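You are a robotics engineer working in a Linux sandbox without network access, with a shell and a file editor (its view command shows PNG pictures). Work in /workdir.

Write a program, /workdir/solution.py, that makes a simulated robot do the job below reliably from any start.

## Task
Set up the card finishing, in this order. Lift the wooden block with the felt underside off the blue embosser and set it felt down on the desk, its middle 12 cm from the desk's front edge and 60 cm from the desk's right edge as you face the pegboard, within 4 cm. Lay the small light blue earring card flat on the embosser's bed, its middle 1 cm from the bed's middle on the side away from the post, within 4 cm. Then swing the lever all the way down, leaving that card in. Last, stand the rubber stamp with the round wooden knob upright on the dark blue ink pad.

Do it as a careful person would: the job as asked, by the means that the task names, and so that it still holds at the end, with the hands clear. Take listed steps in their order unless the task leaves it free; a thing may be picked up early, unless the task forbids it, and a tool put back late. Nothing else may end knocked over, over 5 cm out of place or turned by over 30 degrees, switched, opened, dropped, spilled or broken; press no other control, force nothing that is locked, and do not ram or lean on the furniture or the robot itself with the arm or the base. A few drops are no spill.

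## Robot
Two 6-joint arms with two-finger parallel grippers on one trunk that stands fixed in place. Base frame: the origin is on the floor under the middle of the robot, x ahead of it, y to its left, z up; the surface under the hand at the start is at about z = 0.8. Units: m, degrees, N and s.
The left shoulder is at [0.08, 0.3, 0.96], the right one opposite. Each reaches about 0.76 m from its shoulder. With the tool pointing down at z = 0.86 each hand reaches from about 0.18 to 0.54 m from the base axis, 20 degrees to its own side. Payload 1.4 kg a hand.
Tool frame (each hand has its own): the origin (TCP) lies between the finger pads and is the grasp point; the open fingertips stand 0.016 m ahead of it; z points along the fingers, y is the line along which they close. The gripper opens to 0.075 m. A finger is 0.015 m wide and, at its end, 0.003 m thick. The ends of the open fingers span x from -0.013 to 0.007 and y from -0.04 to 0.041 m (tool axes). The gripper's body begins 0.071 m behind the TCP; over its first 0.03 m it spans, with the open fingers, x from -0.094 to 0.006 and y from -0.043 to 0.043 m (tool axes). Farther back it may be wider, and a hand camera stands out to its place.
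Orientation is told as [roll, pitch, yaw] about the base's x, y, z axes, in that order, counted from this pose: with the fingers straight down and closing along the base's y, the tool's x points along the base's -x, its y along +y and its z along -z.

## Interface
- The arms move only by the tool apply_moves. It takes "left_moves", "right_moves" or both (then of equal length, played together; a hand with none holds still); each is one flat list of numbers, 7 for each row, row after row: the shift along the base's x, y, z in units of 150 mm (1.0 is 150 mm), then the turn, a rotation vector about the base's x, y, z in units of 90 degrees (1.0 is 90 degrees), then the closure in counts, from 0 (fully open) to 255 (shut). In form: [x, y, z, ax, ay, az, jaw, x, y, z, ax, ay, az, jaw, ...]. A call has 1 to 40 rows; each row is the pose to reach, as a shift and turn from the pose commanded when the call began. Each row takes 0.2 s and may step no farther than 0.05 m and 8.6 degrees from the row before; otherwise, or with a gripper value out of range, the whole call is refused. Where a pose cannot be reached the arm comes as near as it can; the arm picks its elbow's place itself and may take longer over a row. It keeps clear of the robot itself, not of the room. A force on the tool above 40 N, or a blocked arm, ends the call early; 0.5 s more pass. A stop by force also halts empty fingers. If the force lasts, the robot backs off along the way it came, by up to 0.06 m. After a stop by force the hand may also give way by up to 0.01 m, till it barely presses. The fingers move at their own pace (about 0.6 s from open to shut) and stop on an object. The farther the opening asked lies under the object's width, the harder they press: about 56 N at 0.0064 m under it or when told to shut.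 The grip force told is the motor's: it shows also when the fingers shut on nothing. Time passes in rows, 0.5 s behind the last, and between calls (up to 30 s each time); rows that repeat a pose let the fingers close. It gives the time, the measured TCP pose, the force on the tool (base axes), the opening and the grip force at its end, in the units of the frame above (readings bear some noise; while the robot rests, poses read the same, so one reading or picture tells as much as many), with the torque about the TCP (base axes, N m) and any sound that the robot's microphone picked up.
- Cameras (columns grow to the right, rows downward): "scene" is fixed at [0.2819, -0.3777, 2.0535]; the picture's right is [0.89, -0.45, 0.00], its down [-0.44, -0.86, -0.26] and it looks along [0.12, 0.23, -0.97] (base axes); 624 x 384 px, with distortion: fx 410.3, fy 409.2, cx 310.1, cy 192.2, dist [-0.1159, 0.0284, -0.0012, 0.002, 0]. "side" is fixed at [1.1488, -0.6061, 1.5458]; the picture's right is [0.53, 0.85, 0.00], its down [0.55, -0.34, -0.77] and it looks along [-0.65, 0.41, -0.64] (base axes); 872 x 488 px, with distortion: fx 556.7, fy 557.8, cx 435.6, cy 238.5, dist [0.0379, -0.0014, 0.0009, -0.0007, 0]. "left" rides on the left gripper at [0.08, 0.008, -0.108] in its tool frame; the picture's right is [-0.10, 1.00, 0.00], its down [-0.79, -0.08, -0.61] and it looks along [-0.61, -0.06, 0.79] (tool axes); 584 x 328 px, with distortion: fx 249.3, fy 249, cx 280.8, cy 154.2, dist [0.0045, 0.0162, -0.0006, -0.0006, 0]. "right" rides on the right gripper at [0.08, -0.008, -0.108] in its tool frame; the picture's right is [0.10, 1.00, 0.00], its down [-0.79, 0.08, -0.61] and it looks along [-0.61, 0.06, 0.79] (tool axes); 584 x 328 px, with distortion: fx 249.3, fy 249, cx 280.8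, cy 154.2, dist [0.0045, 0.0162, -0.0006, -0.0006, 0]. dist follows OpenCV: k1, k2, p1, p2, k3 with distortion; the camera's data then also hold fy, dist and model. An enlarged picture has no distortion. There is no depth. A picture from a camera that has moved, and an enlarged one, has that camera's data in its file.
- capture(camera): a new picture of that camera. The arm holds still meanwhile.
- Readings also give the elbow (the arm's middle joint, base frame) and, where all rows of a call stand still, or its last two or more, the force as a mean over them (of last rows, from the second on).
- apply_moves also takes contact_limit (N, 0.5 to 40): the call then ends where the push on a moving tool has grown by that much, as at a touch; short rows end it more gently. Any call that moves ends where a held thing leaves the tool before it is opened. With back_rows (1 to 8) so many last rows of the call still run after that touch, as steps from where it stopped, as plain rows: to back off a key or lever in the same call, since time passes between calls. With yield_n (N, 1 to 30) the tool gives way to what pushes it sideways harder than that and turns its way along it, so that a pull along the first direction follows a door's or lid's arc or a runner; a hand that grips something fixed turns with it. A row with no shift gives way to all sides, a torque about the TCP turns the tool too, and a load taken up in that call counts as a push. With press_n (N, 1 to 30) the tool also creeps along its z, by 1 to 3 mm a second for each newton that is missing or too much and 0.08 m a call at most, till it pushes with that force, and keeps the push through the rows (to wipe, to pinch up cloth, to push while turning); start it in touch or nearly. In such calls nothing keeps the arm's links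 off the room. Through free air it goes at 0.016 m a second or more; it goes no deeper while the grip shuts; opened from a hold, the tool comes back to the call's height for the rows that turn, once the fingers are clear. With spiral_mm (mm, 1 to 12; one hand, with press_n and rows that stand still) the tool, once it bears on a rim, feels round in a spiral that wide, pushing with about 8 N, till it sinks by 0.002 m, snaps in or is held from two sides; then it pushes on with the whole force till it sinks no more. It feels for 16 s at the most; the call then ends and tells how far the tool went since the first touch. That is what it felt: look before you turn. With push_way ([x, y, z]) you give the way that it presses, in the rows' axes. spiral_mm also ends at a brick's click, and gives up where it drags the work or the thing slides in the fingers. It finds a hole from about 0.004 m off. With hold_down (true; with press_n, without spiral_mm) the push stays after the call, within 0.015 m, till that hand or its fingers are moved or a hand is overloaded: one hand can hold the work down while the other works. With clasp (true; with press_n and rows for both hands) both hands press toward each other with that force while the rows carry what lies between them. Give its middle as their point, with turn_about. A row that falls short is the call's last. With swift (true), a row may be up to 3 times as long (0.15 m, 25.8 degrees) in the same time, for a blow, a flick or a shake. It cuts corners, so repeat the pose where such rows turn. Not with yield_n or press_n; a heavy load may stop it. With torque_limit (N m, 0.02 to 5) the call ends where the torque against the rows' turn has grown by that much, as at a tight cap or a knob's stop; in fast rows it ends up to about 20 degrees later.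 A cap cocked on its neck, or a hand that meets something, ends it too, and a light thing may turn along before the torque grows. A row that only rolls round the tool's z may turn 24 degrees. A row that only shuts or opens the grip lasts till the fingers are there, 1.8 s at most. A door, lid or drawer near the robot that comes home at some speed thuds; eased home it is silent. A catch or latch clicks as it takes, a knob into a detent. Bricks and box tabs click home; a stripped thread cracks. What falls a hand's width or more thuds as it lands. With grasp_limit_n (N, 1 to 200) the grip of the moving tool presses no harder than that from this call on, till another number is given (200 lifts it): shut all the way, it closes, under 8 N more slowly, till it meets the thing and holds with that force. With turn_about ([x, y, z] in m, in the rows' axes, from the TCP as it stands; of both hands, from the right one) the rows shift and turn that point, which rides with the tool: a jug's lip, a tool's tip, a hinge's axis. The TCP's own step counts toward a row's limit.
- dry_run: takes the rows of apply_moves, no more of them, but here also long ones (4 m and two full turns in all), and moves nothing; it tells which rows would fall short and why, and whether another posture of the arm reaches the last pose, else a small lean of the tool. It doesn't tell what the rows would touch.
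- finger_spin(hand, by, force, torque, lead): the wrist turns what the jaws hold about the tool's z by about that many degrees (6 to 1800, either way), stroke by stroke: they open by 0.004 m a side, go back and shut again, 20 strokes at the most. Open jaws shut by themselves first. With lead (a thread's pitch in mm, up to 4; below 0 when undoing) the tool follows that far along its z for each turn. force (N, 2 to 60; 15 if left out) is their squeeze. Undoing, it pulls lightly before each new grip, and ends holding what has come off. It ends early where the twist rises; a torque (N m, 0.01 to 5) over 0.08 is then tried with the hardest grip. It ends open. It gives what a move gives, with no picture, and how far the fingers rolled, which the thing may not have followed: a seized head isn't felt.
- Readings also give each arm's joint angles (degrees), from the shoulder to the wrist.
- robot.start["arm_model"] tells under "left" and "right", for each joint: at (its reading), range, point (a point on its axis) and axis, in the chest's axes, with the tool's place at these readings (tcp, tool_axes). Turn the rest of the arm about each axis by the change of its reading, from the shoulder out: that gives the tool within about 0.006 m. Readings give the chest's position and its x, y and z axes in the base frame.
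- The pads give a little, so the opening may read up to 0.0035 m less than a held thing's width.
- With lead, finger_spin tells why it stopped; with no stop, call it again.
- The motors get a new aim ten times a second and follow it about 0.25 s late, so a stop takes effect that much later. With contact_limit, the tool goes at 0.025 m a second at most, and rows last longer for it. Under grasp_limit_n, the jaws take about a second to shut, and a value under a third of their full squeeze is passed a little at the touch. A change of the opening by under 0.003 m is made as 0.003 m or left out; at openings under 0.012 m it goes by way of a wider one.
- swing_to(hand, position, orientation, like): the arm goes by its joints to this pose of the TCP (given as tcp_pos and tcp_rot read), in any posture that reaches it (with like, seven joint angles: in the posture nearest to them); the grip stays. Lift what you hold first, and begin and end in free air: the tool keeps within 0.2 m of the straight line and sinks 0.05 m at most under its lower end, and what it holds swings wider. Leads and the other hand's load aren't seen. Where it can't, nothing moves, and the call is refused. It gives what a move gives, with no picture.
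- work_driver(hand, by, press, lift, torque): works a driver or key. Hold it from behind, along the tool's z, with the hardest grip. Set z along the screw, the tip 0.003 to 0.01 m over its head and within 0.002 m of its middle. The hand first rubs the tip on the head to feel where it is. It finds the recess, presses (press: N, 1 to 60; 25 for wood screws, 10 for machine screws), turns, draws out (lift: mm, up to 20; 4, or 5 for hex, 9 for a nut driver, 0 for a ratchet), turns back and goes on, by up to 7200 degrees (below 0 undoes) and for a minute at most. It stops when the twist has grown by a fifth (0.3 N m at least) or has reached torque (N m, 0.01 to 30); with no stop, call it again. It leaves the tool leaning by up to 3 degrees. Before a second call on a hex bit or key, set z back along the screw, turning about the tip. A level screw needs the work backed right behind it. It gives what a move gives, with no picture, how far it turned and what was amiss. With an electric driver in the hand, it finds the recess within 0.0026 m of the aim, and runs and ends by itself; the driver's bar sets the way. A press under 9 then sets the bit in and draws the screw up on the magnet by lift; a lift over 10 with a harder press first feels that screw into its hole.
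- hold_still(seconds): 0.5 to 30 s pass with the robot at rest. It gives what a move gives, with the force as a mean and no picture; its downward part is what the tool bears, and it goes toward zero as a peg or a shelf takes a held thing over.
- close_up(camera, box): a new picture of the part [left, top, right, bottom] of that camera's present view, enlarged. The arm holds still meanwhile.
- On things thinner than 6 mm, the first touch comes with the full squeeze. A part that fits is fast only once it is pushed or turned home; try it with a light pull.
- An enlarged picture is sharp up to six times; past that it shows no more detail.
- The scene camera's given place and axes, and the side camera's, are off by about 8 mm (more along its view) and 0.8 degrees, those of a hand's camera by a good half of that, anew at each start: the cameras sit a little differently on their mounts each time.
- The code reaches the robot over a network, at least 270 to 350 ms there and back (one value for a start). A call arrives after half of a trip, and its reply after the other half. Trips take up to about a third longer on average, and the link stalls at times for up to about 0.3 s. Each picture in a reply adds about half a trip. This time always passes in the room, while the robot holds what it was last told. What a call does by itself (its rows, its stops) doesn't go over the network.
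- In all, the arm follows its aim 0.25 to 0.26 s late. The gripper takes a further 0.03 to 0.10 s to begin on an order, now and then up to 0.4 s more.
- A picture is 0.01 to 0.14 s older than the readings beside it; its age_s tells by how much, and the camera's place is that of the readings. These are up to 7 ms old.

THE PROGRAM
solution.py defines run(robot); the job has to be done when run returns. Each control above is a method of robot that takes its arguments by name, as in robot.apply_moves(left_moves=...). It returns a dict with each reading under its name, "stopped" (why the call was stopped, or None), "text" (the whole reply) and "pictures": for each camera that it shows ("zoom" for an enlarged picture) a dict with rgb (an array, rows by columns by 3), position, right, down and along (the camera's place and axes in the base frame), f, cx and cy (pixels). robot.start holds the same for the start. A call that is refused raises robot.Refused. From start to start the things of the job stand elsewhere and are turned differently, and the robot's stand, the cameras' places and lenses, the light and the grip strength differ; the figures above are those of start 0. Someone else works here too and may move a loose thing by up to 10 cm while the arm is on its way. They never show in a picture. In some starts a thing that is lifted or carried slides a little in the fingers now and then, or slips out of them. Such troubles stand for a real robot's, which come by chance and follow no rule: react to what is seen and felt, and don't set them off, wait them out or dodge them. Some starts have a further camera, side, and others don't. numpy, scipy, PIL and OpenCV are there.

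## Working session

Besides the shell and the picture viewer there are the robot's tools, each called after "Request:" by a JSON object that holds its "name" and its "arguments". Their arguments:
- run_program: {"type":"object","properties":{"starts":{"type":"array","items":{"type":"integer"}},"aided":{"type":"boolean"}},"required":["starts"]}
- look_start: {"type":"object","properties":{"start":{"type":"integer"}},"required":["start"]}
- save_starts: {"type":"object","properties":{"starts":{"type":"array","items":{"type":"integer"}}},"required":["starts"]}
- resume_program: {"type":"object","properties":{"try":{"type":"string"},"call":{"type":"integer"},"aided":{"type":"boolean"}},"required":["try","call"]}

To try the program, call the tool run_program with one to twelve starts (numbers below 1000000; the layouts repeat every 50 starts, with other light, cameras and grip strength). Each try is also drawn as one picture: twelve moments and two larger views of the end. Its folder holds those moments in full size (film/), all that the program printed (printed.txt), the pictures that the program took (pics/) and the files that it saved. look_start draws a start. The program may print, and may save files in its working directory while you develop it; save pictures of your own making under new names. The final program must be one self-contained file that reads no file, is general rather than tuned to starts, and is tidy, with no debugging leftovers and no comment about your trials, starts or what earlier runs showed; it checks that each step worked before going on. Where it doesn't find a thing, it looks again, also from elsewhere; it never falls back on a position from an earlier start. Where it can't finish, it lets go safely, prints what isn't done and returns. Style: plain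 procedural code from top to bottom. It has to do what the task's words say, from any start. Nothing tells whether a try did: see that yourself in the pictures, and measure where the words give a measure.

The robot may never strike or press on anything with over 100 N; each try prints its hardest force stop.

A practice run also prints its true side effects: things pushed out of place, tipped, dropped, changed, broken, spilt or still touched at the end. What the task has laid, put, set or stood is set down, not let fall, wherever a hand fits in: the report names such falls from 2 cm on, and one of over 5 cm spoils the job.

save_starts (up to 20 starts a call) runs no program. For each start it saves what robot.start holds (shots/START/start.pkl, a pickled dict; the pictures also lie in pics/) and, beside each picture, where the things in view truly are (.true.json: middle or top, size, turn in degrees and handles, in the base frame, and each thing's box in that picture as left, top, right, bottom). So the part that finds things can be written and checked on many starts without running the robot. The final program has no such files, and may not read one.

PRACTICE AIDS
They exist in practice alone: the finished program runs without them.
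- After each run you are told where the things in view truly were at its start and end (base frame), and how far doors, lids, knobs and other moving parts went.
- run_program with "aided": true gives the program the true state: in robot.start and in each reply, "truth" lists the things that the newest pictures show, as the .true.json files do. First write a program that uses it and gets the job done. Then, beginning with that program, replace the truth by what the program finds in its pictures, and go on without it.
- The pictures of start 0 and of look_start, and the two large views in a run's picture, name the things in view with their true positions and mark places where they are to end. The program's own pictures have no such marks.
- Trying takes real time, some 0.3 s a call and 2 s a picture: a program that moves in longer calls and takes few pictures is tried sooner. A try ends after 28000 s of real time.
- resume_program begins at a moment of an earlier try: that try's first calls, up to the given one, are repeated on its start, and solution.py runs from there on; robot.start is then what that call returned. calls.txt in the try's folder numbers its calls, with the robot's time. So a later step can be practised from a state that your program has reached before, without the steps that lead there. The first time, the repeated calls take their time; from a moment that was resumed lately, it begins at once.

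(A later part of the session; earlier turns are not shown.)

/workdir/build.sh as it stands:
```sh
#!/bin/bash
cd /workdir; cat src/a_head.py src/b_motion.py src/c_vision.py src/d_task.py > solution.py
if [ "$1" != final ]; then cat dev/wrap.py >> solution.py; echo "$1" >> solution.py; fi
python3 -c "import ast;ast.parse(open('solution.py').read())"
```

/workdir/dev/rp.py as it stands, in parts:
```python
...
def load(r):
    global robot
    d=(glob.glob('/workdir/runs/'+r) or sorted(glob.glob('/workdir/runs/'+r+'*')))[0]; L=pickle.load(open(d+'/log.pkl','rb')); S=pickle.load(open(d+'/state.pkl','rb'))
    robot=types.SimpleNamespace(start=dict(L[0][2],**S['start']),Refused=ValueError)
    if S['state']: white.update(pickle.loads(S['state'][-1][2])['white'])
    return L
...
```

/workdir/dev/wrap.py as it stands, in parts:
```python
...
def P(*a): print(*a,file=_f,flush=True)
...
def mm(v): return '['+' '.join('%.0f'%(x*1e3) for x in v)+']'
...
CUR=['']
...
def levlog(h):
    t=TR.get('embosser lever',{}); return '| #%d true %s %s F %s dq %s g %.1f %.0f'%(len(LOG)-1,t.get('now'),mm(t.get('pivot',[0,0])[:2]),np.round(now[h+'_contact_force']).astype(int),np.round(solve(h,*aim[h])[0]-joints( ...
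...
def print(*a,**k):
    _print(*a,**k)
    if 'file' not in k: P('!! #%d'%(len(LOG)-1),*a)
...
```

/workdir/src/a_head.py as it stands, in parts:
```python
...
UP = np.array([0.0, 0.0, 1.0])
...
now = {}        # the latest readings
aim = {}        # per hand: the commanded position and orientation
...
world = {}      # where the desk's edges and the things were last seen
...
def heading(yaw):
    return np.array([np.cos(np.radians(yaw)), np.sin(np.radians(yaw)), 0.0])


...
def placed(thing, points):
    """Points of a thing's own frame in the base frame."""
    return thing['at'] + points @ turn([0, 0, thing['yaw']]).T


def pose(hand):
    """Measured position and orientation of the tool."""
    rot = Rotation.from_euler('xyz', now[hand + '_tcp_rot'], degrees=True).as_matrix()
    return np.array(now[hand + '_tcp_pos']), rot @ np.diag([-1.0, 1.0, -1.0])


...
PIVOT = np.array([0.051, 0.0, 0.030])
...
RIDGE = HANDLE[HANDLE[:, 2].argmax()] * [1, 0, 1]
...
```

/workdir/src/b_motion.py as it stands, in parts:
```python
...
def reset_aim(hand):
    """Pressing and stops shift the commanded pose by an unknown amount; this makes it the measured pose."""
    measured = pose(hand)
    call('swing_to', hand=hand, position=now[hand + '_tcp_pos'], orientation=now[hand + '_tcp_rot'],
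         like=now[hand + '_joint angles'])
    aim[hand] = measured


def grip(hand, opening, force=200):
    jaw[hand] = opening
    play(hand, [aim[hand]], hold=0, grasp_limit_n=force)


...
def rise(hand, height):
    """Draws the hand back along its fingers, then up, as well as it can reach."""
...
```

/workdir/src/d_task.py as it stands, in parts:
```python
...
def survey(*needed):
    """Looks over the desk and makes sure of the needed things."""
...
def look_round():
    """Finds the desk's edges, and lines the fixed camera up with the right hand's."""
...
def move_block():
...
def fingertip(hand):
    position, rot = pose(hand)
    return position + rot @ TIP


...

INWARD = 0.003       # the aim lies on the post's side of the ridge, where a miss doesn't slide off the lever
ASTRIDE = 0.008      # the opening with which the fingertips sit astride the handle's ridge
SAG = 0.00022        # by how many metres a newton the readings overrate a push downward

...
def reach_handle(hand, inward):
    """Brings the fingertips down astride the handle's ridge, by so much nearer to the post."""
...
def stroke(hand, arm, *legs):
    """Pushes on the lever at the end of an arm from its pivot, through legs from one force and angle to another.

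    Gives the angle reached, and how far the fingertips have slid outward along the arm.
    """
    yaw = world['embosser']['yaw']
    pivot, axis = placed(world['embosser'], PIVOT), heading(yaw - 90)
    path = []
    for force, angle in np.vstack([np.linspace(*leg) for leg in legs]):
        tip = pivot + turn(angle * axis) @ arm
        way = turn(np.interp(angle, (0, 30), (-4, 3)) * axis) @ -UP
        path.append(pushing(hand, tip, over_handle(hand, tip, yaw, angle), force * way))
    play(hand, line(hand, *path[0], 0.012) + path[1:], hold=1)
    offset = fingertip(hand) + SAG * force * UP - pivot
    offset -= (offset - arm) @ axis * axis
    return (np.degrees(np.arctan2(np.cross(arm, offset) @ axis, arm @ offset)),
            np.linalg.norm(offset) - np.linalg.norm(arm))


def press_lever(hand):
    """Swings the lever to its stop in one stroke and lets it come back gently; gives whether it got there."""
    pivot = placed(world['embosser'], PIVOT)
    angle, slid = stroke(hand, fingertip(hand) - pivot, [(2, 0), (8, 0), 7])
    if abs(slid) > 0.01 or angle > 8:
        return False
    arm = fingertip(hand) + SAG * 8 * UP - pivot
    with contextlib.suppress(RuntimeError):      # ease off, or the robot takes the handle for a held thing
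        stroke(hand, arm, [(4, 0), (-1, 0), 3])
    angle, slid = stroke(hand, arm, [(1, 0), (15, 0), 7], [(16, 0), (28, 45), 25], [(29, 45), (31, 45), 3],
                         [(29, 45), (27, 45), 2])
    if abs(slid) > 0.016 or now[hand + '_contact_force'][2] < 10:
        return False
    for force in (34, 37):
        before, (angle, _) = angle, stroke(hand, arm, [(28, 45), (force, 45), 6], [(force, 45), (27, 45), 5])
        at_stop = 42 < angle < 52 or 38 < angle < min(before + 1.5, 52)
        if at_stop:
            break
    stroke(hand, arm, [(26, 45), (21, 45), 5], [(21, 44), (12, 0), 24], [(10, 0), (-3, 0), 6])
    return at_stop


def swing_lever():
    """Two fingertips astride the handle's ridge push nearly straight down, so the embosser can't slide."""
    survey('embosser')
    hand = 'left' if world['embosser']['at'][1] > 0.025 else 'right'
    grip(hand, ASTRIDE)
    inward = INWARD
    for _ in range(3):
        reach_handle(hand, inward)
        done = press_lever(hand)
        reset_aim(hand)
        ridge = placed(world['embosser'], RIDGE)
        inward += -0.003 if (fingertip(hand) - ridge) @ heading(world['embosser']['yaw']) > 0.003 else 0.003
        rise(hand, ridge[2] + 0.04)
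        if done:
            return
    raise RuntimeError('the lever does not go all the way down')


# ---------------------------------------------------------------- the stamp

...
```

```bash
cd /workdir; python3 - <<'E'
p='src/d_task.py'; s=open(p).read()
old=s[s.index("def press_lever(hand)"):s.index("# ---------------------------------------------------------------- the stamp")]
new='''def seat_fingers(hand):
    """Wedges the fingertips lightly on the ridge; gives the arm from the lever's pivot to them."""
    embosser, inward = world['embosser'], INWARD
    for _ in range(5):
        reach_handle(hand, inward)
        embosser = world['embosser']
        pivot, ridge = placed(embosser, PIVOT), placed(embosser, RIDGE)
        angle, _ = stroke(hand, fingertip(hand) - pivot, [(2, 0), (8, 0), 7])
        arm, wedged = fingertip(hand) + SAG * 8 * UP - pivot, now[hand + '_gripper_force'] > 0.8
        beyond = (fingertip(hand) - ridge) @ heading(embosser['yaw'])
        with contextlib.suppress(RuntimeError):      # ease off, or the robot takes the handle for a held thing
            stroke(hand, arm, [(4, 0), (-1, 0), 3])
        if wedged and angle < 8:
            return arm
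        inward += -0.003 if beyond > 0 else 0.003
        leave_lever(hand)
    raise RuntimeError('the fingertips find no seat on the handle')


def press_lever(hand, arm):
    """Swings the lever in one stroke, pushes harder till it gives no more, and lets it come back gently."""
    angle, slid = stroke(hand, arm, [(1, 0), (15, 0), 7], [(16, 0), (26, 45), 27], [(26, 45), (26, 45), 2])
    if angle > 56 or now[hand + '_contact_force'][2] < 10:
        raise RuntimeError('the fingertips slid off the handle')
    arm = arm * (1 + slid / np.linalg.norm(arm))
    for force in (30, 34, 37):
        before = angle
        try:
            angle, _ = stroke(hand, arm, [(27, 45), (force, 45), 6], [(force, 45), (26, 45), 5])
        except RuntimeError as stop:
            if 'blocked' in str(stop) and angle > 39:      # the arm has given all it has
                return
            raise
        if 39 < angle < before + 0.8:
            break
    stroke(hand, arm, [(25, 45), (21, 45), 5], [(21, 44), (12, 0), 24], [(10, 0), (-3, 0), 6])
    if not 39 < angle < 56:
        raise RuntimeError('the lever does not go all the way down')


def leave_lever(hand):
    reset_aim(hand)
    rise(hand, placed(world['embosser'], RIDGE)[2] + 0.05)


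def swing_lever():
    """Two fingertips astride the handle's ridge push nearly straight down, so the embosser can't slide."""
    survey('embosser')
    hand = 'left' if world['embosser']['at'][1] > 0.025 else 'right'
    grip(hand, ASTRIDE)
    arm = seat_fingers(hand)
    try:
        press_lever(hand, arm)
    finally:
        leave_lever(hand)


'''
s=s.replace(old,new).replace("    embosser, inward = world['embosser'], INWARD\n","    inward = INWARD\n")
s=s.replace("ASTRIDE = 0.008 ","ASTRIDE = 0.010 ")
open(p,'w').write(s)
E
cat > dev/x2.py <<'E'
def levtest():
    global play
    look_round(); move_block(); survey('embosser'); CUR[0]='swing_lever'
    hand = 'left' if world['embosser']['at'][1] > 0.025 else 'right'
    grip(hand,ASTRIDE); arm=seat_fingers(hand); _play=play
    def chunk(h,path,hold=3,**k):
        for i in range(0,len(path),3):
            _play(h,path[i:i+3],hold=0,**k); P('      c',mm(fingertip(h)),'cmd',mm(aim[h][0]-pose(h)[0]),np.round(now[h+'_tcp_rot']),levlog(h))
    play=chunk
    try: stroke(hand, arm, [(1, 0), (15, 0), 7], [(16, 0), (26, 45), 27], [(26, 45), (26, 45), 2])
    except RuntimeError as e: P('!!',e)
    play=_play; leave_lever(hand)
    for _ in range(2):
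        P('== TEST')
        try: swing_lever()
        except RuntimeError as e: P('!!',e)
E
./build.sh "$(cat dev/x2.py)
ONLY='levtest()'"
```

```text
(no output)
```

Request:
{"name": "run_program", "arguments": {"starts": [25,32], "aided": true}}

```text
start 25: the program ran to its end; ended at 356 s after 137 calls; force stops 0; side effects: none; picture: runs/036_start25/film.png
truly, at the start (base frame, m): felt wiping block middle [0.545, -0.095, 0.829], turned -90.0 degrees; desk front top [0.48, -0.1, 0.8], turned -90.0 degrees; earring card middle [0.395, -0.168, 0.8], turned -124.0 degrees; embosser bed top [0.56, -0.05, 0.812], turned -90.0 degrees; embosser lever middle [0.584, -0.05, 0.88], turned to -0.0 degrees (shut 0.0, open 45.0); rubber stamp middle [0.551, 0.21, 0.839], turned -64.0 degrees; ink pad middle [0.439, 0.177, 0.807], turned 18.0 degrees; blue jar lid middle [0.665, 0.265, 0.867], turned -90.0 degrees; white jar lid middle [0.665, 0.34, 0.867], turned -90.0 degrees; blue bead jar middle [0.665, 0.265, 0.835], turned -90.0 degrees; white bead jar middle [0.665, 0.34, 0.835], turned -90.0 degrees; red jar lid middle [0.665, 0.19, 0.867], turned -90.0 degrees; red bead jar middle [0.665, 0.19, 0.835], turned -90.0 degrees; bangle middle [0.67, 0.43, 0.803], turned -90.0 degrees; card embosser middle [0.565, -0.05, 0.821], turned -90.0 degrees; wide shallow drawer middle [0.543, -0.089, 0.698], slid to 0.0 (shut 0.0, open 0.36)
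truly, at the end (base frame, m): felt wiping block middle [0.473, -0.284, 0.817], turned -90.0 degrees; desk front top [0.48, -0.1, 0.8], turned -90.0 degrees; earring card middle [0.395, -0.168, 0.8], turned -124.0 degrees; embosser bed top [0.588, -0.039, 0.812], turned -89.0 degrees; embosser lever middle [0.612, -0.038, 0.88], turned to -0.0 degrees (shut 0.0, open 45.0); rubber stamp middle [0.551, 0.21, 0.839], turned -64.0 degrees; ink pad middle [0.439, 0.177, 0.807], turned 18.0 degrees; card embosser middle [0.593, -0.038, 0.821], turned -89.0 degrees; red jar lid middle [0.665, 0.19, 0.867], turned -90.0 degrees; wide shallow drawer middle [0.543, -0.089, 0.698], slid to 0.0 (shut 0.0, open 0.36); red bead jar middle [0.665, 0.19, 0.835], turned -90.0 degrees; blue jar lid middle [0.665, 0.265, 0.867], turned -90.0 degrees; pliers middle [0.808, -0.272, 0.808], turned -82.0 degrees; blue bead jar middle [0.665, 0.265, 0.835], turned -90.0 degrees; resin pendant middle [0.78, 0.19, 0.803], turned 0.0 degrees; spray bottle trigger middle [0.853, 0.185, 1.025], turned to -0.0 degrees (shut 0.0, open 20.0)
truly, parts that move: embosser lever turns from 0 (shut) to 45 (open) degrees: -0 at the start, -0 to 45 on the way, -0 at the end; wide shallow drawer slides from 0 (shut) to 360 (open) mm: 0 at the start, 0 to 0 on the way, 0 at the end; tare key slides from 0 (shut) to 2 (open) mm: -0 at the start, -0 to -0 on the way, -0 at the end; right top drawer slides from 0 (shut) to 360 (open) mm: 0 at the start, 0 to 0 on the way, 0 at the end; spray bottle trigger turns from 0 (shut) to 20 (open) degrees: -0 at the start, -0 to -0 on the way, -0 at the end

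start 32: the program ran to its end; ended at 387 s after 153 calls; force stops 0; side effects: none; picture: runs/036_start32/film.png
truly, at the start (base frame, m): felt wiping block middle [0.545, -0.045, 0.829], turned -90.0 degrees; desk front top [0.48, -0.05, 0.8], turned -90.0 degrees; earring card middle [0.45, -0.014, 0.8], turned -44.0 degrees; embosser bed top [0.56, 0.0, 0.812], turned -90.0 degrees; embosser lever middle [0.584, 0.0, 0.88], turned to -0.0 degrees (shut 0.0, open 45.0); rubber stamp middle [0.539, 0.123, 0.839], turned -179.0 degrees; ink pad middle [0.46, 0.232, 0.807], turned 129.0 degrees; blue jar lid middle [0.665, 0.315, 0.867], turned -90.0 degrees; blue bead jar middle [0.665, 0.315, 0.835], turned -90.0 degrees; red jar lid middle [0.665, 0.24, 0.867], turned -90.0 degrees; red bead jar middle [0.665, 0.24, 0.835], turned -90.0 degrees; white jar lid middle [0.665, 0.39, 0.867], turned -90.0 degrees; white bead jar middle [0.665, 0.39, 0.835], turned -90.0 degrees; bangle middle [0.67, 0.48, 0.803], turned -90.0 degrees; wide shallow drawer middle [0.543, -0.039, 0.698], slid to 0.0 (shut 0.0, open 0.36); card embosser middle [0.565, 0.0, 0.821], turned -90.0 degrees
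truly, at the end (base frame, m): felt wiping block middle [0.46, -0.245, 0.817], turned -89.0 degrees; desk front top [0.48, -0.05, 0.8], turned -90.0 degrees; earring card middle [0.45, -0.014, 0.8], turned -44.0 degrees; embosser bed top [0.561, 0.0, 0.812], turned -90.0 degrees; embosser lever middle [0.585, 0.0, 0.88], turned to -0.0 degrees (shut 0.0, open 45.0); rubber stamp middle [0.539, 0.123, 0.839], turned -179.0 degrees; ink pad middle [0.46, 0.232, 0.807], turned 129.0 degrees; card embosser middle [0.566, 0.0, 0.821], turned -90.0 degrees; wide shallow drawer middle [0.543, -0.039, 0.698], slid to 0.0 (shut 0.0, open 0.36); red jar lid middle [0.665, 0.24, 0.867], turned -90.0 degrees; red bead jar middle [0.665, 0.24, 0.835], turned -90.0 degrees; blue jar lid middle [0.665, 0.315, 0.867], turned -90.0 degrees; blue bead jar middle [0.665, 0.315, 0.835], turned -90.0 degrees; pliers middle [0.808, -0.222, 0.808], turned -82.0 degrees; resin pendant middle [0.78, 0.24, 0.803], turned 0.0 degrees; spray bottle trigger middle [0.853, 0.235, 1.025], turned to -0.0 degrees (shut 0.0, open 20.0)
truly, parts that move: embosser lever turns from 0 (shut) to 45 (open) degrees: -0 at the start, -0 to 41.5 on the way, -0 at the end; wide shallow drawer slides from 0 (shut) to 360 (open) mm: 0 at the start, 0 to 0 on the way, 0 at the end; right top drawer slides from 0 (shut) to 360 (open) mm: 0 at the start, 0 to 0 on the way, 0 at the end; tare key slides from 0 (shut) to 2 (open) mm: -0 at the start, -0 to -0 on the way, -0 at the end; spray bottle trigger turns from 0 (shut) to 20 (open) degrees: -0 at the start, -0 to -0 on the way, -0 at the end
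```

```bash
cd /workdir; for s in 25 32; do echo "--- $s"; grep -E "push|STOPPED|TEST|      c|!!|Error" runs/036_start$s/log.txt | cut -c1-125 | head -42; done
```

```text
--- 25
   push [550 -50 949] ang 3.4 slid 3.7 | #56 true -0.0 [616 -50] F [ 4  2 10] dq [1 3 3] g 10.6 0
   push [551 -48 957] ang -2.0 slid 4.6 | #57 true -0.0 [616 -50] F [-6 -1 -2] dq [ 1 -1  0] g 10.3 0
   push [566 -46 948] ang 0.8 slid -2.4 | #72 true -0.0 [616 -50] F [-6 -2  4] dq [1 5 2] g 10.3 0
   push [571 -43 961] ang -3.9 slid 8.5 | #73 true -0.0 [616 -50] F [0 0 0] dq [1 0 0] g 10.3 0
   push [555 -48 945] ang 3.5 slid -4.4 | #84 true -0.0 [616 -50] F [-9 -2  2] dq [2 3 2] g 9.9 1
   push [556 -47 949] ang -1.1 slid 1.3 | #85 true -0.0 [616 -50] F [-1 -1 -1] dq [0 0 0] g 9.9 0
      c [556 -48 947] cmd [-8 -6 -19] [  9.  18. -89.] | #86 true -0.0 [616 -50] F [-6 -1 -1] dq [1 2 1] g 9.9 1
      c [554 -48 943] cmd [-23 -19 -52] [  9.  17. -89.] | #87 true 0.1 [616 -50] F [-9 -2  5] dq [2 5 4] g 10.3 2
      c [540 -51 928] cmd [-27 -28 -64] [  5.  16. -90.] | #88 true 9.8 [616 -50] F [ 2  2 14] dq [2 6 6] g 10.3 2
      c [538 -48 926] cmd [-32 -31 -68] [  5.  13. -88.] | #89 true 11.0 [616 -50] F [ 0  0 12] dq [3 6 7] g 10.3 3
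#90 STOPPED stopped in row 3 (right hand): the held thing left the tool; the commanded pose is now the measured one
!! stopped in row 3 (right hand): the held thing left the tool; the commanded pose is now the measured one
== TEST
   push [557 -49 946] ang 3.7 slid -4.4 | #110 true -0.0 [616 -50] F [-4 -1  4] dq [2 3 2] g 9.9 2
   push [557 -48 950] ang -0.8 slid 1.7 | #111 true -0.0 [616 -50] F [11  2  4] dq [0 0 0] g 9.9 0
   push [518 -42 861] ang 46.1 slid -16.3 | #112 true 45.0 [629 -42] F [-3 -1 17] dq [4 5 4] g 10.3 2
   push [530 -37 862] ang 44.2 slid -11.8 | #113 true 45.0 [640 -38] F [-6 -1 19] dq [4 6 5] g 10.6 3
   push [572 -45 948] ang -6.5 slid 9.4 | #114 true -0.0 [644 -37] F [12  3  3] dq [1 0 0] g 9.1 0
== TEST
   push [581 -35 947] ang 4.8 slid -4.2 | #131 true -0.0 [644 -37] F [-1 -1  4] dq [1 4 2] g 9.5 1
   push [585 -33 957] ang -3.2 slid 4.7 | #132 true -0.0 [644 -37] F [2 0 1] dq [ 1 -1  0] g 9.1 0
   push [528 -33 860] ang 47.7 slid -1.6 | #133 true 45.0 [644 -37] F [-7 -1 20] dq [4 5 3] g 9.1 1
   push [527 -33 859] ang 48.1 slid 0.8 | #134 true 45.0 [644 -37] F [-7 -1 20] dq [5 5 3] g 9.1 1
   push [586 -30 957] ang -3.6 slid 5.2 | #135 true -0.0 [644 -37] F [6 1 2] dq [-1 -1  0] g 9.1 1
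--- 32
   push [552 -2 941] ang 4.1 slid -4.6 | #58 true -0.0 [616 0] F [5 1 8] dq [2 4 2] g 10.6 1
   push [552 -1 945] ang -0.6 slid 1.4 | #59 true -0.0 [616 0] F [8 4 2] dq [ 0 -1  0] g 10.3 0
   push [569 -0 939] ang -0.1 slid -5.7 | #71 true -0.0 [616 0] F [8 4 7] dq [2 5 2] g 9.9 0
   push [572 0 942] ang -1.4 slid -0.8 | #72 true -0.0 [616 0] F [-3 -1 -2] dq [ 0  0 -1] g 10.1 0
   push [551 -1 941] ang 3.4 slid -3.1 | #82 true -0.0 [616 0] F [-4  0  4] dq [1 4 2] g 10.6 1
   push [552 1 946] ang -1.2 slid 2.3 | #83 true -0.0 [616 0] F [-9 -4 -3] dq [-1  0 -1] g 10.1 0
      c [553 -0 943] cmd [-9 -7 -21] [ 14.  16. -83.] | #84 true -0.0 [616 0] F [10  4  6] dq [1 2 1] g 10.3 1
      c [551 -2 940] cmd [-27 -20 -58] [ 13.  16. -84.] | #85 true -0.0 [616 0] F [ 5  2 11] dq [3 5 3] g 10.6 2
      c [550 -1 937] cmd [-43 -34 -84] [ 13.  16. -83.] | #86 true 0.0 [616 0] F [ 0  0 13] dq [5 8 5] g 10.8 3
      c [544 0 933] cmd [-48 -37 -86] [ 13.  13. -83.] | #87 true 3.0 [616 0] F [-5 -2 12] dq [ 4 10  6] g 11.0 5
      c [541 1 930] cmd [-52 -39 -89] [ 13.  10. -82.] | #88 true 4.5 [616 0] F [-4 -2 14] dq [ 3 11  5] g 11.3 6
      c [477 -41 821] cmd [0 -1 11] [ -6.  -5. -81.] | #89 true -0.0 [617 0] F [ 4  2 -1] dq [0 0 1] g 9.9 0
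      c [469 -45 816] cmd [0 3 7] [ -6.  -9. -78.] | #90 true -0.0 [617 0] F [8 5 0] dq [0 0 0] g 9.9 0
      c [467 -42 818] cmd [-1 2 -4] [ -5. -11. -77.] | #91 true -0.0 [617 0] F [-3 -2  1] dq [-1  1  1] g 9.9 0
      c [462 -40 805] cmd [-0 1 -1] [ -6. -13. -75.] | #92 true -0.0 [617 0] F [-6 -4  0] dq [0 0 0] g 9.9 0
      c [463 -39 803] cmd [-4 -1 -12] [ -6. -13. -75.] | #93 true -0.0 [617 0] F [ 0 -1  2] dq [0 0 0] g 9.9 0
      c [464 -40 803] cmd [-6 -2 -24] [ -6. -13. -75.] | #94 true -0.0 [617 0] F [-7 -4  6] dq [-1  0 -1] g 9.9 0
      c [465 -40 802] cmd [-9 -3 -33] [ -6. -13. -75.] | #95 true -0.0 [617 0] F [ 4  3 11] dq [ 1 -1 -1] g 9.9 0
      c [465 -40 802] cmd [-9 -3 -33] [ -6. -13. -75.] | #96 true -0.0 [617 0] F [ 4  3 11] dq [ 1 -1 -1] g 9.9 0
   push [465 -40 802] ang 69.3 slid 25.4 | #96 true -0.0 [617 0] F [ 4  3 11] dq [ 1 -1 -1] g 9.9 0
== TEST
   push [553 -1 941] ang 3.4 slid -3.7 | #112 true -0.0 [617 0] F [2 1 8] dq [1 4 2] g 10.3 2
   push [555 0 950] ang -2.5 slid 5.3 | #113 true -0.0 [617 0] F [5 2 2] dq [0 0 0] g 9.9 0
   push [502 -3 869] ang 41.0 slid -1.7 | #114 true 39.0 [617 0] F [-2  0 25] dq [4 4 3] g 9.2 1
   push [501 -3 866] ang 42.7 slid 0.0 | #115 true 40.7 [617 0] F [-5 -3 23] dq [6 3 3] g 9.0 1
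   push [501 -3 867] ang 42.2 slid 0.1 | #116 true 40.2 [617 0] F [-6 -2 24] dq [5 3 3] g 9.0 0
   push [561 4 955] ang -5.7 slid 7.9 | #117 true -0.0 [617 0] F [7 4 2] dq [-1  0  0] g 9.0 0
== TEST
   push [564 10 943] ang 0.5 slid -6.2 | #133 true -0.0 [617 0] F [-10  -5   2] dq [3 5 1] g 8.5 0
   push [569 11 944] ang -2.2 slid -2.8 | #134 true -0.0 [617 0] F [ 4  2 -1] dq [ 0  0 -1] g 9.0 0
   push [552 -1 941] ang 1.8 slid -1.6 | #147 true -0.0 [617 0] F [-5 -2  5] dq [1 5 2] g 9.2 3
   push [554 0 949] ang -2.4 slid 3.8 | #148 true -0.0 [617 0] F [-6 -2 -2] dq [0 0 0] g 9.0 0
   push [502 -1 869] ang 39.9 slid -3.9 | #149 true 39.1 [617 0] F [-6 -4 23] dq [5 3 3] g 9.0 0
   push [500 -1 864] ang 42.3 slid 0.4 | #150 true 41.5 [617 0] F [-3 -1 24] dq [5 3 3] g 9.0 0
#151 STOPPED stopped in row 8 (right hand): the arm was blocked (hand on something outside); the commanded pose is now the me
```

```bash
cd /workdir; ls runs | sed 's/_start.*//' | uniq | tr '\n' ' '; for r in $(ls runs | sed 's/_start.*//' | uniq); do d=$(ls -d runs/${r}_* | head -1); f=$d/solution.py; echo "$r $(ls -d runs/${r}_* | wc -l) $(grep -ciE 'lever' $f) $(grep -E '^(ONLY|RESUME)' $f | cut -c1-100) $(grep -A3 -E 'def (swing_lever|lever)' $f | tr '\n' ' ' | cut -c1-150)"; done; cat dev/lev.sh
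```

```text
003 004 005 006 007 008 009 010 011 012 013 014 015 016 017 018 019 020 021 022 023 024 025 026 027 028 029 030 031 032 033 034 035 036 003 3 0  
004 1 0  
005 1 0  
006 1 8  
007 4 15  
008 1 10  
009 1 11  
010 1 14  
011 1 14  
012 3 18  def lever(h):     pv=np.array(S['T']['embosser lever']['pivot']); TIP=np.array([0,0,.016]); sy=.3 if h=='left' else -.3     hd=pv+[-.057,0,.100]; n=np
013 1 13  
014 1 13  
015 1 8  def swing_lever():     """Two fingertips astride the handle's ridge push nearly straight down, so the embosser can't slide."""     ridge = placed(know
016 1 9 RESUME=('015_start1',118,'put_card_on_bed(*ARGS);capture("right");swing_lever();stand_stamp();survey def swing_lever():     """Two fingertips astride the handle's ridge push nearly straight down, so the embosser can't slide."""     ridge = placed(know
017 1 9 RESUME=('016_start1',11,'swing_lever();stand_stamp();survey()') def swing_lever():     """Two fingertips astride the handle's ridge push nearly straight down, so the embosser can't slide."""     ridge = placed(know
018 1 10 RESUME=('016_start1',11,'lever_x()') def swing_lever():     """Two fingertips astride the handle's ridge push nearly straight down, so the embosser can't slide."""     ridge = placed(know
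019 3 12 ONLY='begin();move_block();swing_lever()' def swing_lever():     """Two fingertips astride the handle's ridge push nearly straight down, so the embosser can't slide."""     hand = 'left' if kn
020 1 12 RESUME=('019_start35',31,'swing_lever()') def swing_lever():     """Two fingertips astride the handle's ridge push nearly straight down, so the embosser can't slide."""     hand = 'left' if kn
021 1 12 RESUME=('019_start35',31,'swing_lever()') def swing_lever():     """Two fingertips astride the handle's ridge push nearly straight down, so the embosser can't slide."""     hand = 'left' if kn
022 3 12 ONLY='begin();move_block();swing_lever()' def swing_lever():     """Two fingertips astride the handle's ridge push nearly straight down, so the embosser can't slide."""     hand = 'left' if kn
023 1 12 RESUME=('022','swing_lever','''swing_lever()''') def swing_lever():     """Two fingertips astride the handle's ridge push nearly straight down, so the embosser can't slide."""     hand = 'left' if kn
024 1 13 RESUME=('022','swing_lever','''swing_lever()''') def swing_lever():     """Two fingertips astride the handle's ridge push nearly straight down, so the embosser can't slide."""     hand = 'left' if kn
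025 1 13 RESUME=('022','swing_lever','''swing_lever()''') def swing_lever():     """Two fingertips astride the handle's ridge push nearly straight down, so the embosser can't slide."""     hand = 'left' if kn
026 1 13 RESUME=('022','swing_lever','''swing_lever()''') def swing_lever():     """Two fingertips astride the handle's ridge push nearly straight down, so the embosser can't slide."""     hand = 'left' if kn
027 1 14 RESUME=('022','swing_lever','''exps(["one","limit"])''') def swing_lever():     """Two fingertips astride the handle's ridge push nearly straight down, so the embosser can't slide."""     hand = 'left' if kn
028 1 14 RESUME=('022','swing_lever','''exps(["one","limit"])''') def swing_lever():     """Two fingertips astride the handle's ridge push nearly straight down, so the embosser can't slide."""     hand = 'left' if kn
029 4 15 ONLY='begin();move_block();swing_lever();stand_stamp()' def swing_lever():     """Two fingertips astride the handle's ridge push nearly straight down, so the embosser can't slide."""     hand = 'left' if kn
030 4 15  def swing_lever():     """Two fingertips astride the handle's ridge push nearly straight down, so the embosser can't slide."""     survey('embosser') 
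031 8 15  def swing_lever():     """Two fingertips astride the handle's ridge push nearly straight down, so the embosser can't slide."""     survey('embosser') 
032 1 15 ONLY='scan()' def swing_lever():     """Two fingertips astride the handle's ridge push nearly straight down, so the embosser can't slide."""     survey('embosser') 
033 8 15  def swing_lever():     """Two fingertips astride the handle's ridge push nearly straight down, so the embosser can't slide."""     survey('embosser') 
034 3 17 ONLY='levtest()' def swing_lever():     """Two fingertips astride the handle's ridge push nearly straight down, so the embosser can't slide."""     survey('embosser') 
035 8 16  def swing_lever():     """Two fingertips astride the handle's ridge push nearly straight down, so the embosser can't slide."""     survey('embosser') 
036 2 23 ONLY='levtest()' def swing_lever():     """Two fingertips astride the handle's ridge push nearly straight down, so the embosser can't slide."""     survey('embosser') 
#!/bin/bash
for d in /workdir/runs/$1*; do echo "##### $d"; grep -E "^   (seat|stroke|F |back)|REACHED|STOPPED|Error" $d/log.txt | tr -s ' '; done
```

```bash
cd /workdir; for r in 007 008 009 010 011; do d=$(ls -d runs/${r}_* | head -1); echo "=== $r"; grep -n -iE "lever|handle" $d/solution.py | cut -c1-170 | head -8; done; sed -n '/def lever/,/^def [a-k]/p' runs/007_start*/solution.py | head -40 | cut -c1-200
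```

```text
=== 007
125:def do_lever(edge,dy):
126:    h='right'; t=S['T']['embosser lever']; pv=np.array(t['pivot']); R=down(0,45)
128:    go(h,arc(61)-.07*R[:,2],R,hold=2); snap(h,'lever')
129:    go(h,arc(61),R,step=.012,hold=2); snap(h,'lever')
132:        shift(h,arc(max(a,20)-9)-arc(max(a,20)),step=.006); rep(h,'a%d'%a); tr('embosser lever')
134:    shift(h,.02*Z); rep(h,'relax'); tr('embosser lever')
135:    shift(h,[0,0,0],gap=.075); go(h,arc(16)+[-.03,0,.08],down(0,30)); snap(h,'lever down'); tr('embosser lever'); tr('earring card')
154:    for f in (do_block,do_slide,do_pick,do_lay,do_lever,do_stamp):
=== 008
125:def do_lever(edge,dy):
126:    h='right'; t=S['T']['embosser lever']; pv=np.array(t['pivot']); R=down(0,45)
128:    go(h,arc(61)-.07*R[:,2],R,hold=2); snap(h,'lever')
129:    go(h,arc(61),R,step=.012,hold=2); snap(h,'lever')
132:        shift(h,arc(max(a,20)-9)-arc(max(a,20)),step=.006); rep(h,'a%d'%a); tr('embosser lever')
134:    shift(h,.02*Z); rep(h,'relax'); tr('embosser lever')
135:    shift(h,[0,0,0],gap=.075); go(h,arc(16)+[-.03,0,.08],down(0,30)); snap(h,'lever down'); tr('embosser lever'); tr('earring card')
154:    for f in (do_block,do_slide,do_pick,do_lay,do_lever,do_stamp):
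=== 009
125:def do_lever(edge,dy):
126:    h='right'; t=S['T']['embosser lever']; pv=np.array(t['pivot']); R=down(0,45)
128:    go(h,arc(61)-.07*R[:,2],R,hold=2); snap(h,'lever')
129:    go(h,arc(61),R,step=.012,hold=2); snap(h,'lever')
132:        shift(h,arc(max(a,20)-9)-arc(max(a,20)),step=.006); rep(h,'a%d'%a); tr('embosser lever')
134:    shift(h,.02*Z); rep(h,'relax'); tr('embosser lever')
135:    shift(h,[0,0,0],gap=.075); go(h,arc(16)+[-.03,0,.08],down(0,30)); snap(h,'lever down'); tr('embosser lever'); tr('earring card')
154:    for f in (do_block,do_slide,do_pick,do_lay,do_lever,do_stamp):
=== 010
125:def do_lever(edge,dy):
126:    h='right'; t=S['T']['embosser lever']; pv=np.array(t['pivot']); R=down(0,45)
128:    go(h,arc(61)-.07*R[:,2],R,hold=2); snap(h,'lever')
129:    go(h,arc(61),R,step=.012,hold=2); snap(h,'lever')
132:        shift(h,arc(max(a,20)-9)-arc(max(a,20)),step=.006); rep(h,'a%d'%a); tr('embosser lever')
134:    shift(h,.02*Z); rep(h,'relax'); tr('embosser lever')
135:    shift(h,[0,0,0],gap=.075); go(h,arc(16)+[-.03,0,.08],down(0,30)); snap(h,'lever down'); tr('embosser lever'); tr('earring card')
154:    for f in (do_block,do_slide,do_pick,do_lay,do_lever,do_stamp):
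=== 011
125:def do_lever(edge,dy):
126:    h='right'; t=S['T']['embosser lever']; pv=np.array(t['pivot']); R=down(0,45)
128:    go(h,arc(61)-.07*R[:,2],R,hold=2); snap(h,'lever')
129:    go(h,arc(61),R,step=.012,hold=2); snap(h,'lever')
132:        shift(h,arc(max(a,20)-9)-arc(max(a,20)),step=.006); rep(h,'a%d'%a); tr('embosser lever')
134:    shift(h,.02*Z); rep(h,'relax'); tr('embosser lever')
135:    shift(h,[0,0,0],gap=.075); go(h,arc(16)+[-.03,0,.08],down(0,30)); snap(h,'lever down'); tr('embosser lever'); tr('earring card')
154:    for f in (do_block,do_slide,do_pick,do_lay,do_lever,do_stamp):
```

```bash
cd /workdir; sed -n '125,136p' runs/007_start*/solution.py | head -14| cut -c1-220; for d in runs/007_* runs/008_* runs/01[01]_*; do echo $d; grep -E "^a[0-9]+|embosser lever" $d/printed.txt $d/log.txt 2>/dev/null | cut -d: -f2- | cut -c1-170 | head -14; done | head -60
```

```text
def do_lever(edge,dy):
    h='right'; t=S['T']['embosser lever']; pv=np.array(t['pivot']); R=down(0,45)
    arc=lambda a: pv+.112*np.array([-np.cos(np.radians(a)),0,np.sin(np.radians(a))])
    go(h,arc(61)-.07*R[:,2],R,hold=2); snap(h,'lever')
    go(h,arc(61),R,step=.012,hold=2); snap(h,'lever')
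    shift(h,[0,0,0],gap=0,grasp_limit_n=30); rep(h,'grip'); zoom('side',arc(61),.1)
    for a in range(61,-10,-9):
        shift(h,arc(max(a,20)-9)-arc(max(a,20)),step=.006); rep(h,'a%d'%a); tr('embosser lever')
    zoom('side',arc(30),.1)
    shift(h,.02*Z); rep(h,'relax'); tr('embosser lever')
    shift(h,[0,0,0],gap=.075); go(h,arc(16)+[-.03,0,.08],down(0,30)); snap(h,'lever down'); tr('embosser lever'); tr('earring card')
    go(h,np.array([.35,-.4,.96]),down(0,10))
runs/007_start10
   >> embosser lever [0.484, -0.049, 0.88] None None -0.0
   >> embosser lever [0.482, -0.05, 0.88] None None 0.5
   >> embosser lever [0.48, -0.049, 0.879] None None 2.3
   >> embosser lever [0.478, -0.049, 0.878] None None 4.1
   >> embosser lever [0.477, -0.049, 0.877] None None 5.5
   >> embosser lever [0.477, -0.048, 0.877] None None 6.5
   >> embosser lever [0.478, -0.048, 0.877] None None 5.6
   >> embosser lever [0.484, -0.044, 0.877] None None 6.5
   >> embosser lever [0.489, -0.039, 0.875] None None 8.7
   >> embosser lever [0.489, -0.041, 0.88] None None 0.1
   >> embosser lever [0.489, -0.041, 0.88] None None -0.0
runs/007_start2
   >> embosser lever [0.534, 0.051, 0.88] None None -0.0
   >> embosser lever [0.532, 0.052, 0.88] None None 0.4
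   >> embosser lever [0.53, 0.052, 0.879] None None 2.4
   >> embosser lever [0.529, 0.052, 0.878] None None 4.1
   >> embosser lever [0.528, 0.052, 0.877] None None 5.7
   >> embosser lever [0.527, 0.053, 0.877] None None 6.5
   >> embosser lever [0.526, 0.053, 0.876] None None 8.0
   >> embosser lever [0.526, 0.054, 0.874] None None 9.6
   >> embosser lever [0.527, 0.057, 0.873] None None 11.2
   >> embosser lever [0.527, 0.057, 0.874] None None 10.8
   >> embosser lever [0.536, 0.057, 0.88] None None -0.0
runs/007_start3
   >> embosser lever [0.534, 0.0, 0.88] None None -0.0
   >> embosser lever [0.533, 0.0, 0.88] None None -0.0
   >> embosser lever [0.533, 0.0, 0.88] None None -0.0
   >> embosser lever [0.532, 0.0, 0.88] None None 0.8
   >> embosser lever [0.532, 0.0, 0.88] None None 1.6
   >> embosser lever [0.531, 0.0, 0.879] None None 1.9
   >> embosser lever [0.531, 0.001, 0.879] None None 2.7
   >> embosser lever [0.531, 0.001, 0.879] None None 2.2
   >> embosser lever [0.534, 0.002, 0.88] None None -0.0
   >> embosser lever [0.534, 0.0, 0.88] None None -0.0
   >> embosser lever [0.534, 0.0, 0.88] None None -0.0
runs/007_start35
   >> embosser lever [0.583, 0.049, 0.88] None None -0.0
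   >> embosser lever [0.582, 0.049, 0.881] None None -0.0
   >> embosser lever [0.579, 0.048, 0.881] None None 0.3
   >> embosser lever [0.578, 0.048, 0.88] None None 1.3
   >> embosser lever [0.578, 0.048, 0.879] None None 2.0
   >> embosser lever [0.577, 0.048, 0.879] None None 2.1
   >> embosser lever [0.578, 0.048, 0.88] None None 1.7
   >> embosser lever [0.579, 0.048, 0.88] None None 0.6
   >> embosser lever [0.579, 0.048, 0.88] None None -0.0
   >> embosser lever [0.579, 0.045, 0.88] None None -0.0
   >> embosser lever [0.579, 0.045, 0.88] None None -0.0
runs/008_start2
runs/010_start2
runs/011_start2
```

```bash
cd /workdir; python3 - <<'E'
import pickle,glob,numpy as np
for d in sorted(glob.glob('runs/02[2-9]_*')+glob.glob('runs/03[01]_*')):
    try: L=pickle.load(open(d+'/log.pkl','rb'))
    except Exception as e: continue
    out=[]
    for c,k,o in L:
        T={t['name']:t for t in o.get('truth') or []}; t=T.get('embosser lever')
        if t and t['now']>0.5 and c=='apply_moves':
            h='left' if 'left_moves' in k else 'right'
            out.append('%.0f:%.1f'%(o[h+'_contact_force'][2],t['now']))
    if out: print(d[5:],' '.join(out[:26]))
E
```

```text
022_start0 14:2.2 14:2.2 16:7.3 16:7.3 15:12.2 14:12.5 18:14.6 16:14.6 18:20.0
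022_start20 14:1.8 14:1.8 17:7.4 14:7.5
022_start8 15:0.6 15:0.7 14:4.9 15:4.9 16:6.6 16:6.6 16:11.0 16:11.0 16:12.2 16:12.2 17:15.4
024_start0 14:2.3 15:7.5 15:10.1
025_start0 15:2.5 15:7.3 15:10.5 17:14.2
028_start0 26:45.0 26:45.0 12:1.6 16:5.5 15:9.1
029_start10 24:45.0 25:45.0 28:45.0
029_start35 26:45.0 27:45.0 30:45.0
029_start8 24:45.0 25:45.0 27:45.0 30:45.0 18:7.4
030_start12 24:43.2 24:43.2
030_start20 26:43.5 27:43.5
030_start8 24:43.7 24:43.7
031_start11 23:45.0 23:45.0
031_start2 24:43.7 25:43.7
031_start21 25:43.9 25:43.9
031_start39 25:43.1 26:43.1
031_start5 26:43.7 26:43.7
```

```bash
cd /workdir; python3 - <<'E'
p='src/d_task.py'; s=open(p).read()
old=s[s.index("def press_lever(hand, arm)"):s.index("def leave_lever")]
new='''def press_lever(hand, arm):
    """Swings the lever in one stroke, pushes harder till it gives no more, and lets it come back."""
    angle, slid = stroke(hand, arm, [(1, 0), (15, 0), 7], [(16, 0), (26, 45), 27], [(26, 45), (26, 45), 2])
    before, force = 0, 26
    while np.linalg.norm(now[hand + '_contact_force']) < 29:      # from a harder push the robot backs off by itself
        if angle > 56 or slid < -0.022 or now[hand + '_contact_force'][2] < 10:
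            raise RuntimeError('the fingertips slid off the handle')
        if angle < before + 0.7 and angle > DOWN or force > 35:
            stroke(hand, arm, [(force, 45), (21, 45), 6], [(21, 44), (12, 0), 24], [(10, 0), (-3, 0), 6])
            break
        try:
            before, (angle, slid) = angle, stroke(hand, arm, [(force, 45), (force + 2.5, 45), 3])
        except RuntimeError as stop:
            if 'blocked' in str(stop):                            # the arm has given all it has
                break
            raise
        force += 2.5
    if angle < DOWN:
        raise RuntimeError('the lever does not go all the way down')


'''
s=s.replace(old,new)
s=s.replace("ASTRIDE = 0.010 ","ASTRIDE = 0.008 ").replace("INWARD = 0.003 ","INWARD = 0.002 ")
s=s.replace("SAG = 0.00022 ","DOWN = 40.5          # the least angle that the readings give for the lever at its stop\nSAG = 0.00022 ")
s=s.replace("np.interp(angle, (0, 30), (-4, 3))","np.interp(angle, (0, 30), (-4, 1))")
open(p,'w').write(s)
E
sed -n '/== slide_card_near_edge/,$p' runs/035_start35/log.txt | cut -c1-130 | head -20; grep -B12 -A3 '!! ' runs/035_start6/log.txt | cut -c1-130 | head -50;  grep -B10 -A3 'no sight of the pad' runs/035_start25/log.txt | cut -c1-130
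```

```text
== slide_card_near_edge #44 t=111
 #45 grip 0.000 -> 0.0 40.8 
 #47 travel right [564 -105 870] err [1 -2 6] q [22 54  0 51 53 98 20]
 #48 right sees card [605 -104 801] y20 tilt -0 -1 a0.95 v1.00 err [-0 6 1] yaw 4
!! #48 lay_card: a pose is out of reach
== let_go #48 t=124
 #50 grip 0.075 -> 0.075 0.0 
== lay_card #52 t=130
 #54 travel right [112 -595 1000] err [1 -2 -2] q [-80   7   0  92  71  90   0]
 #55 scene sees block [501 173 812] y45 tilt -0 -0 a1.00 v1.00 err [45 368 12] yaw -47
== slide_card_near_edge #55 t=140
 #56 grip 0.000 -> 0.0 40.4 
 #58 travel right [564 -105 870] err [-2 -2 3] q [22 53  0 52 52 99 20]
 #59 right sees card [605 -104 801] y20 tilt -0 -1 a0.98 v0.89 err [0 6 1] yaw 4
!! #59 lay_card: a pose is out of reach
== let_go #59 t=152
 #61 grip 0.075 -> 0.075 0.0 
== lay_card #64 t=159
 #67 travel right [112 -595 1000] err [-1 -2 -2] q [-80   7   0  92  71  90   0]
 #68 scene sees block [500 173 812] y46 tilt -0 -0 a0.95 v1.00 err [44 368 12] yaw -46
 #40 travel right [112 -595 1000] err [1 -0 -2] q [-80   7   0  92  72  90   0]
 #41 scene sees block NONE
== lay_card #41 t=105
 #42 scene sees block NONE
== slide_card_near_edge #42 t=105
 #43 grip 0.000 -> 0.0 38.3 
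 #45 travel right [384 -70 876] err [1 0 6] q [34 32  0 86 55 94 33]
 #46 right sees card [395 -68 799] y-84 tilt 1 1 a1.00 v1.00 err [-1 7 -1] yaw 1
 #47 move [392 -63 824] err [-3 -1 -2] 1 * 
 #53 drag [392 -63 799] [107 -162 0] card[385 21 800] y-175 t0
 #54 travel right [494 -230 875] err [-2 0 -3] q [ 9 43  0 69 61 91  9]
 #55 right sees card NONE
!! #55 lay_card: no sight of the card
== let_go #55 t=136
 #57 grip 0.075 -> 0.0749 0.0 
== lay_card #59 t=142
--
 #228 grip 0.055 -> 0.055 0.1 stamp[353 92 854] y-173 t0
 #229 move [340 103 925] err [1 0 0] 0  
 #230 left sees stamp [350 96 817] y1 tilt -3 -1 a0.84 v1.00 err [-3 4 2] yaw -6
 #230 left sees pad [354 87 789] y5 tilt 0 -1 a0.95 v0.67 err [0 -8 -11] yaw -1
== move_block #230 t=543
 #232 travel left [112 595 1000] err [1 -0 -4] q [-80   7   0  92  71  90   0]
 #233 scene sees block NONE
 #233 scene sees pad [353 102 800] y5 tilt -0 -0 a0.58 v0.94 err [-1 7 -0] yaw -1
 #233 scene sees card NONE
 #234 scene sees block NONE
 #234 scene sees pad [353 102 800] y5 tilt -0 -0 a0.58 v0.94 err [-1 7 -0] yaw -1
 #234 scene sees card NONE
!! #234 All done.
END t=553 card[499 2 812] y-143 t0 block[401 -251 817] y-72 t0 pad[354 95 807] y6 t0 stamp[353 92 854] y-173 t0 embosser[515 0 821
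 #276 travel left [541 236 937] err [0 2 3] q [  7  47   0  47  73  77 -46]
 #277 left sees stamp [550 211 803] y-63 tilt 0 1 a0.95 v1.00 err [-1 1 3] yaw 1
 #278 move [541 223 909] err [-1 -1 -4] 1  
 #279 left sees stamp [548 212 802] y-63 tilt -0 -0 a0.95 v1.00 err [-3 2 2] yaw 1
 #280 move [548 212 863] err [0 -0 -1] 0 * 
 #281 grip 0.000 -> 0.03 29.0 stamp[551 210 839] y-64 t0
 #282 move [547 212 890] err [0 0 2] 0  stamp[551 209 869] y-64 t0
 #283 move [441 184 890] err [1 -0 -2] 0 * stamp[446 190 865] y17 t2
 #284 left sees stamp [442 185 826] y18 tilt 0 -1 a0.97 v0.70 err [-4 -5 1] yaw 1
 #284 left sees pad NONE
!! #284 stand_stamp: no sight of the pad
== let_go #284 t=630
 #286 move [547 212 887] err [-1 1 -2] 0  
 #287 move [547 212 852] err [-2 -1 9] 0  
```

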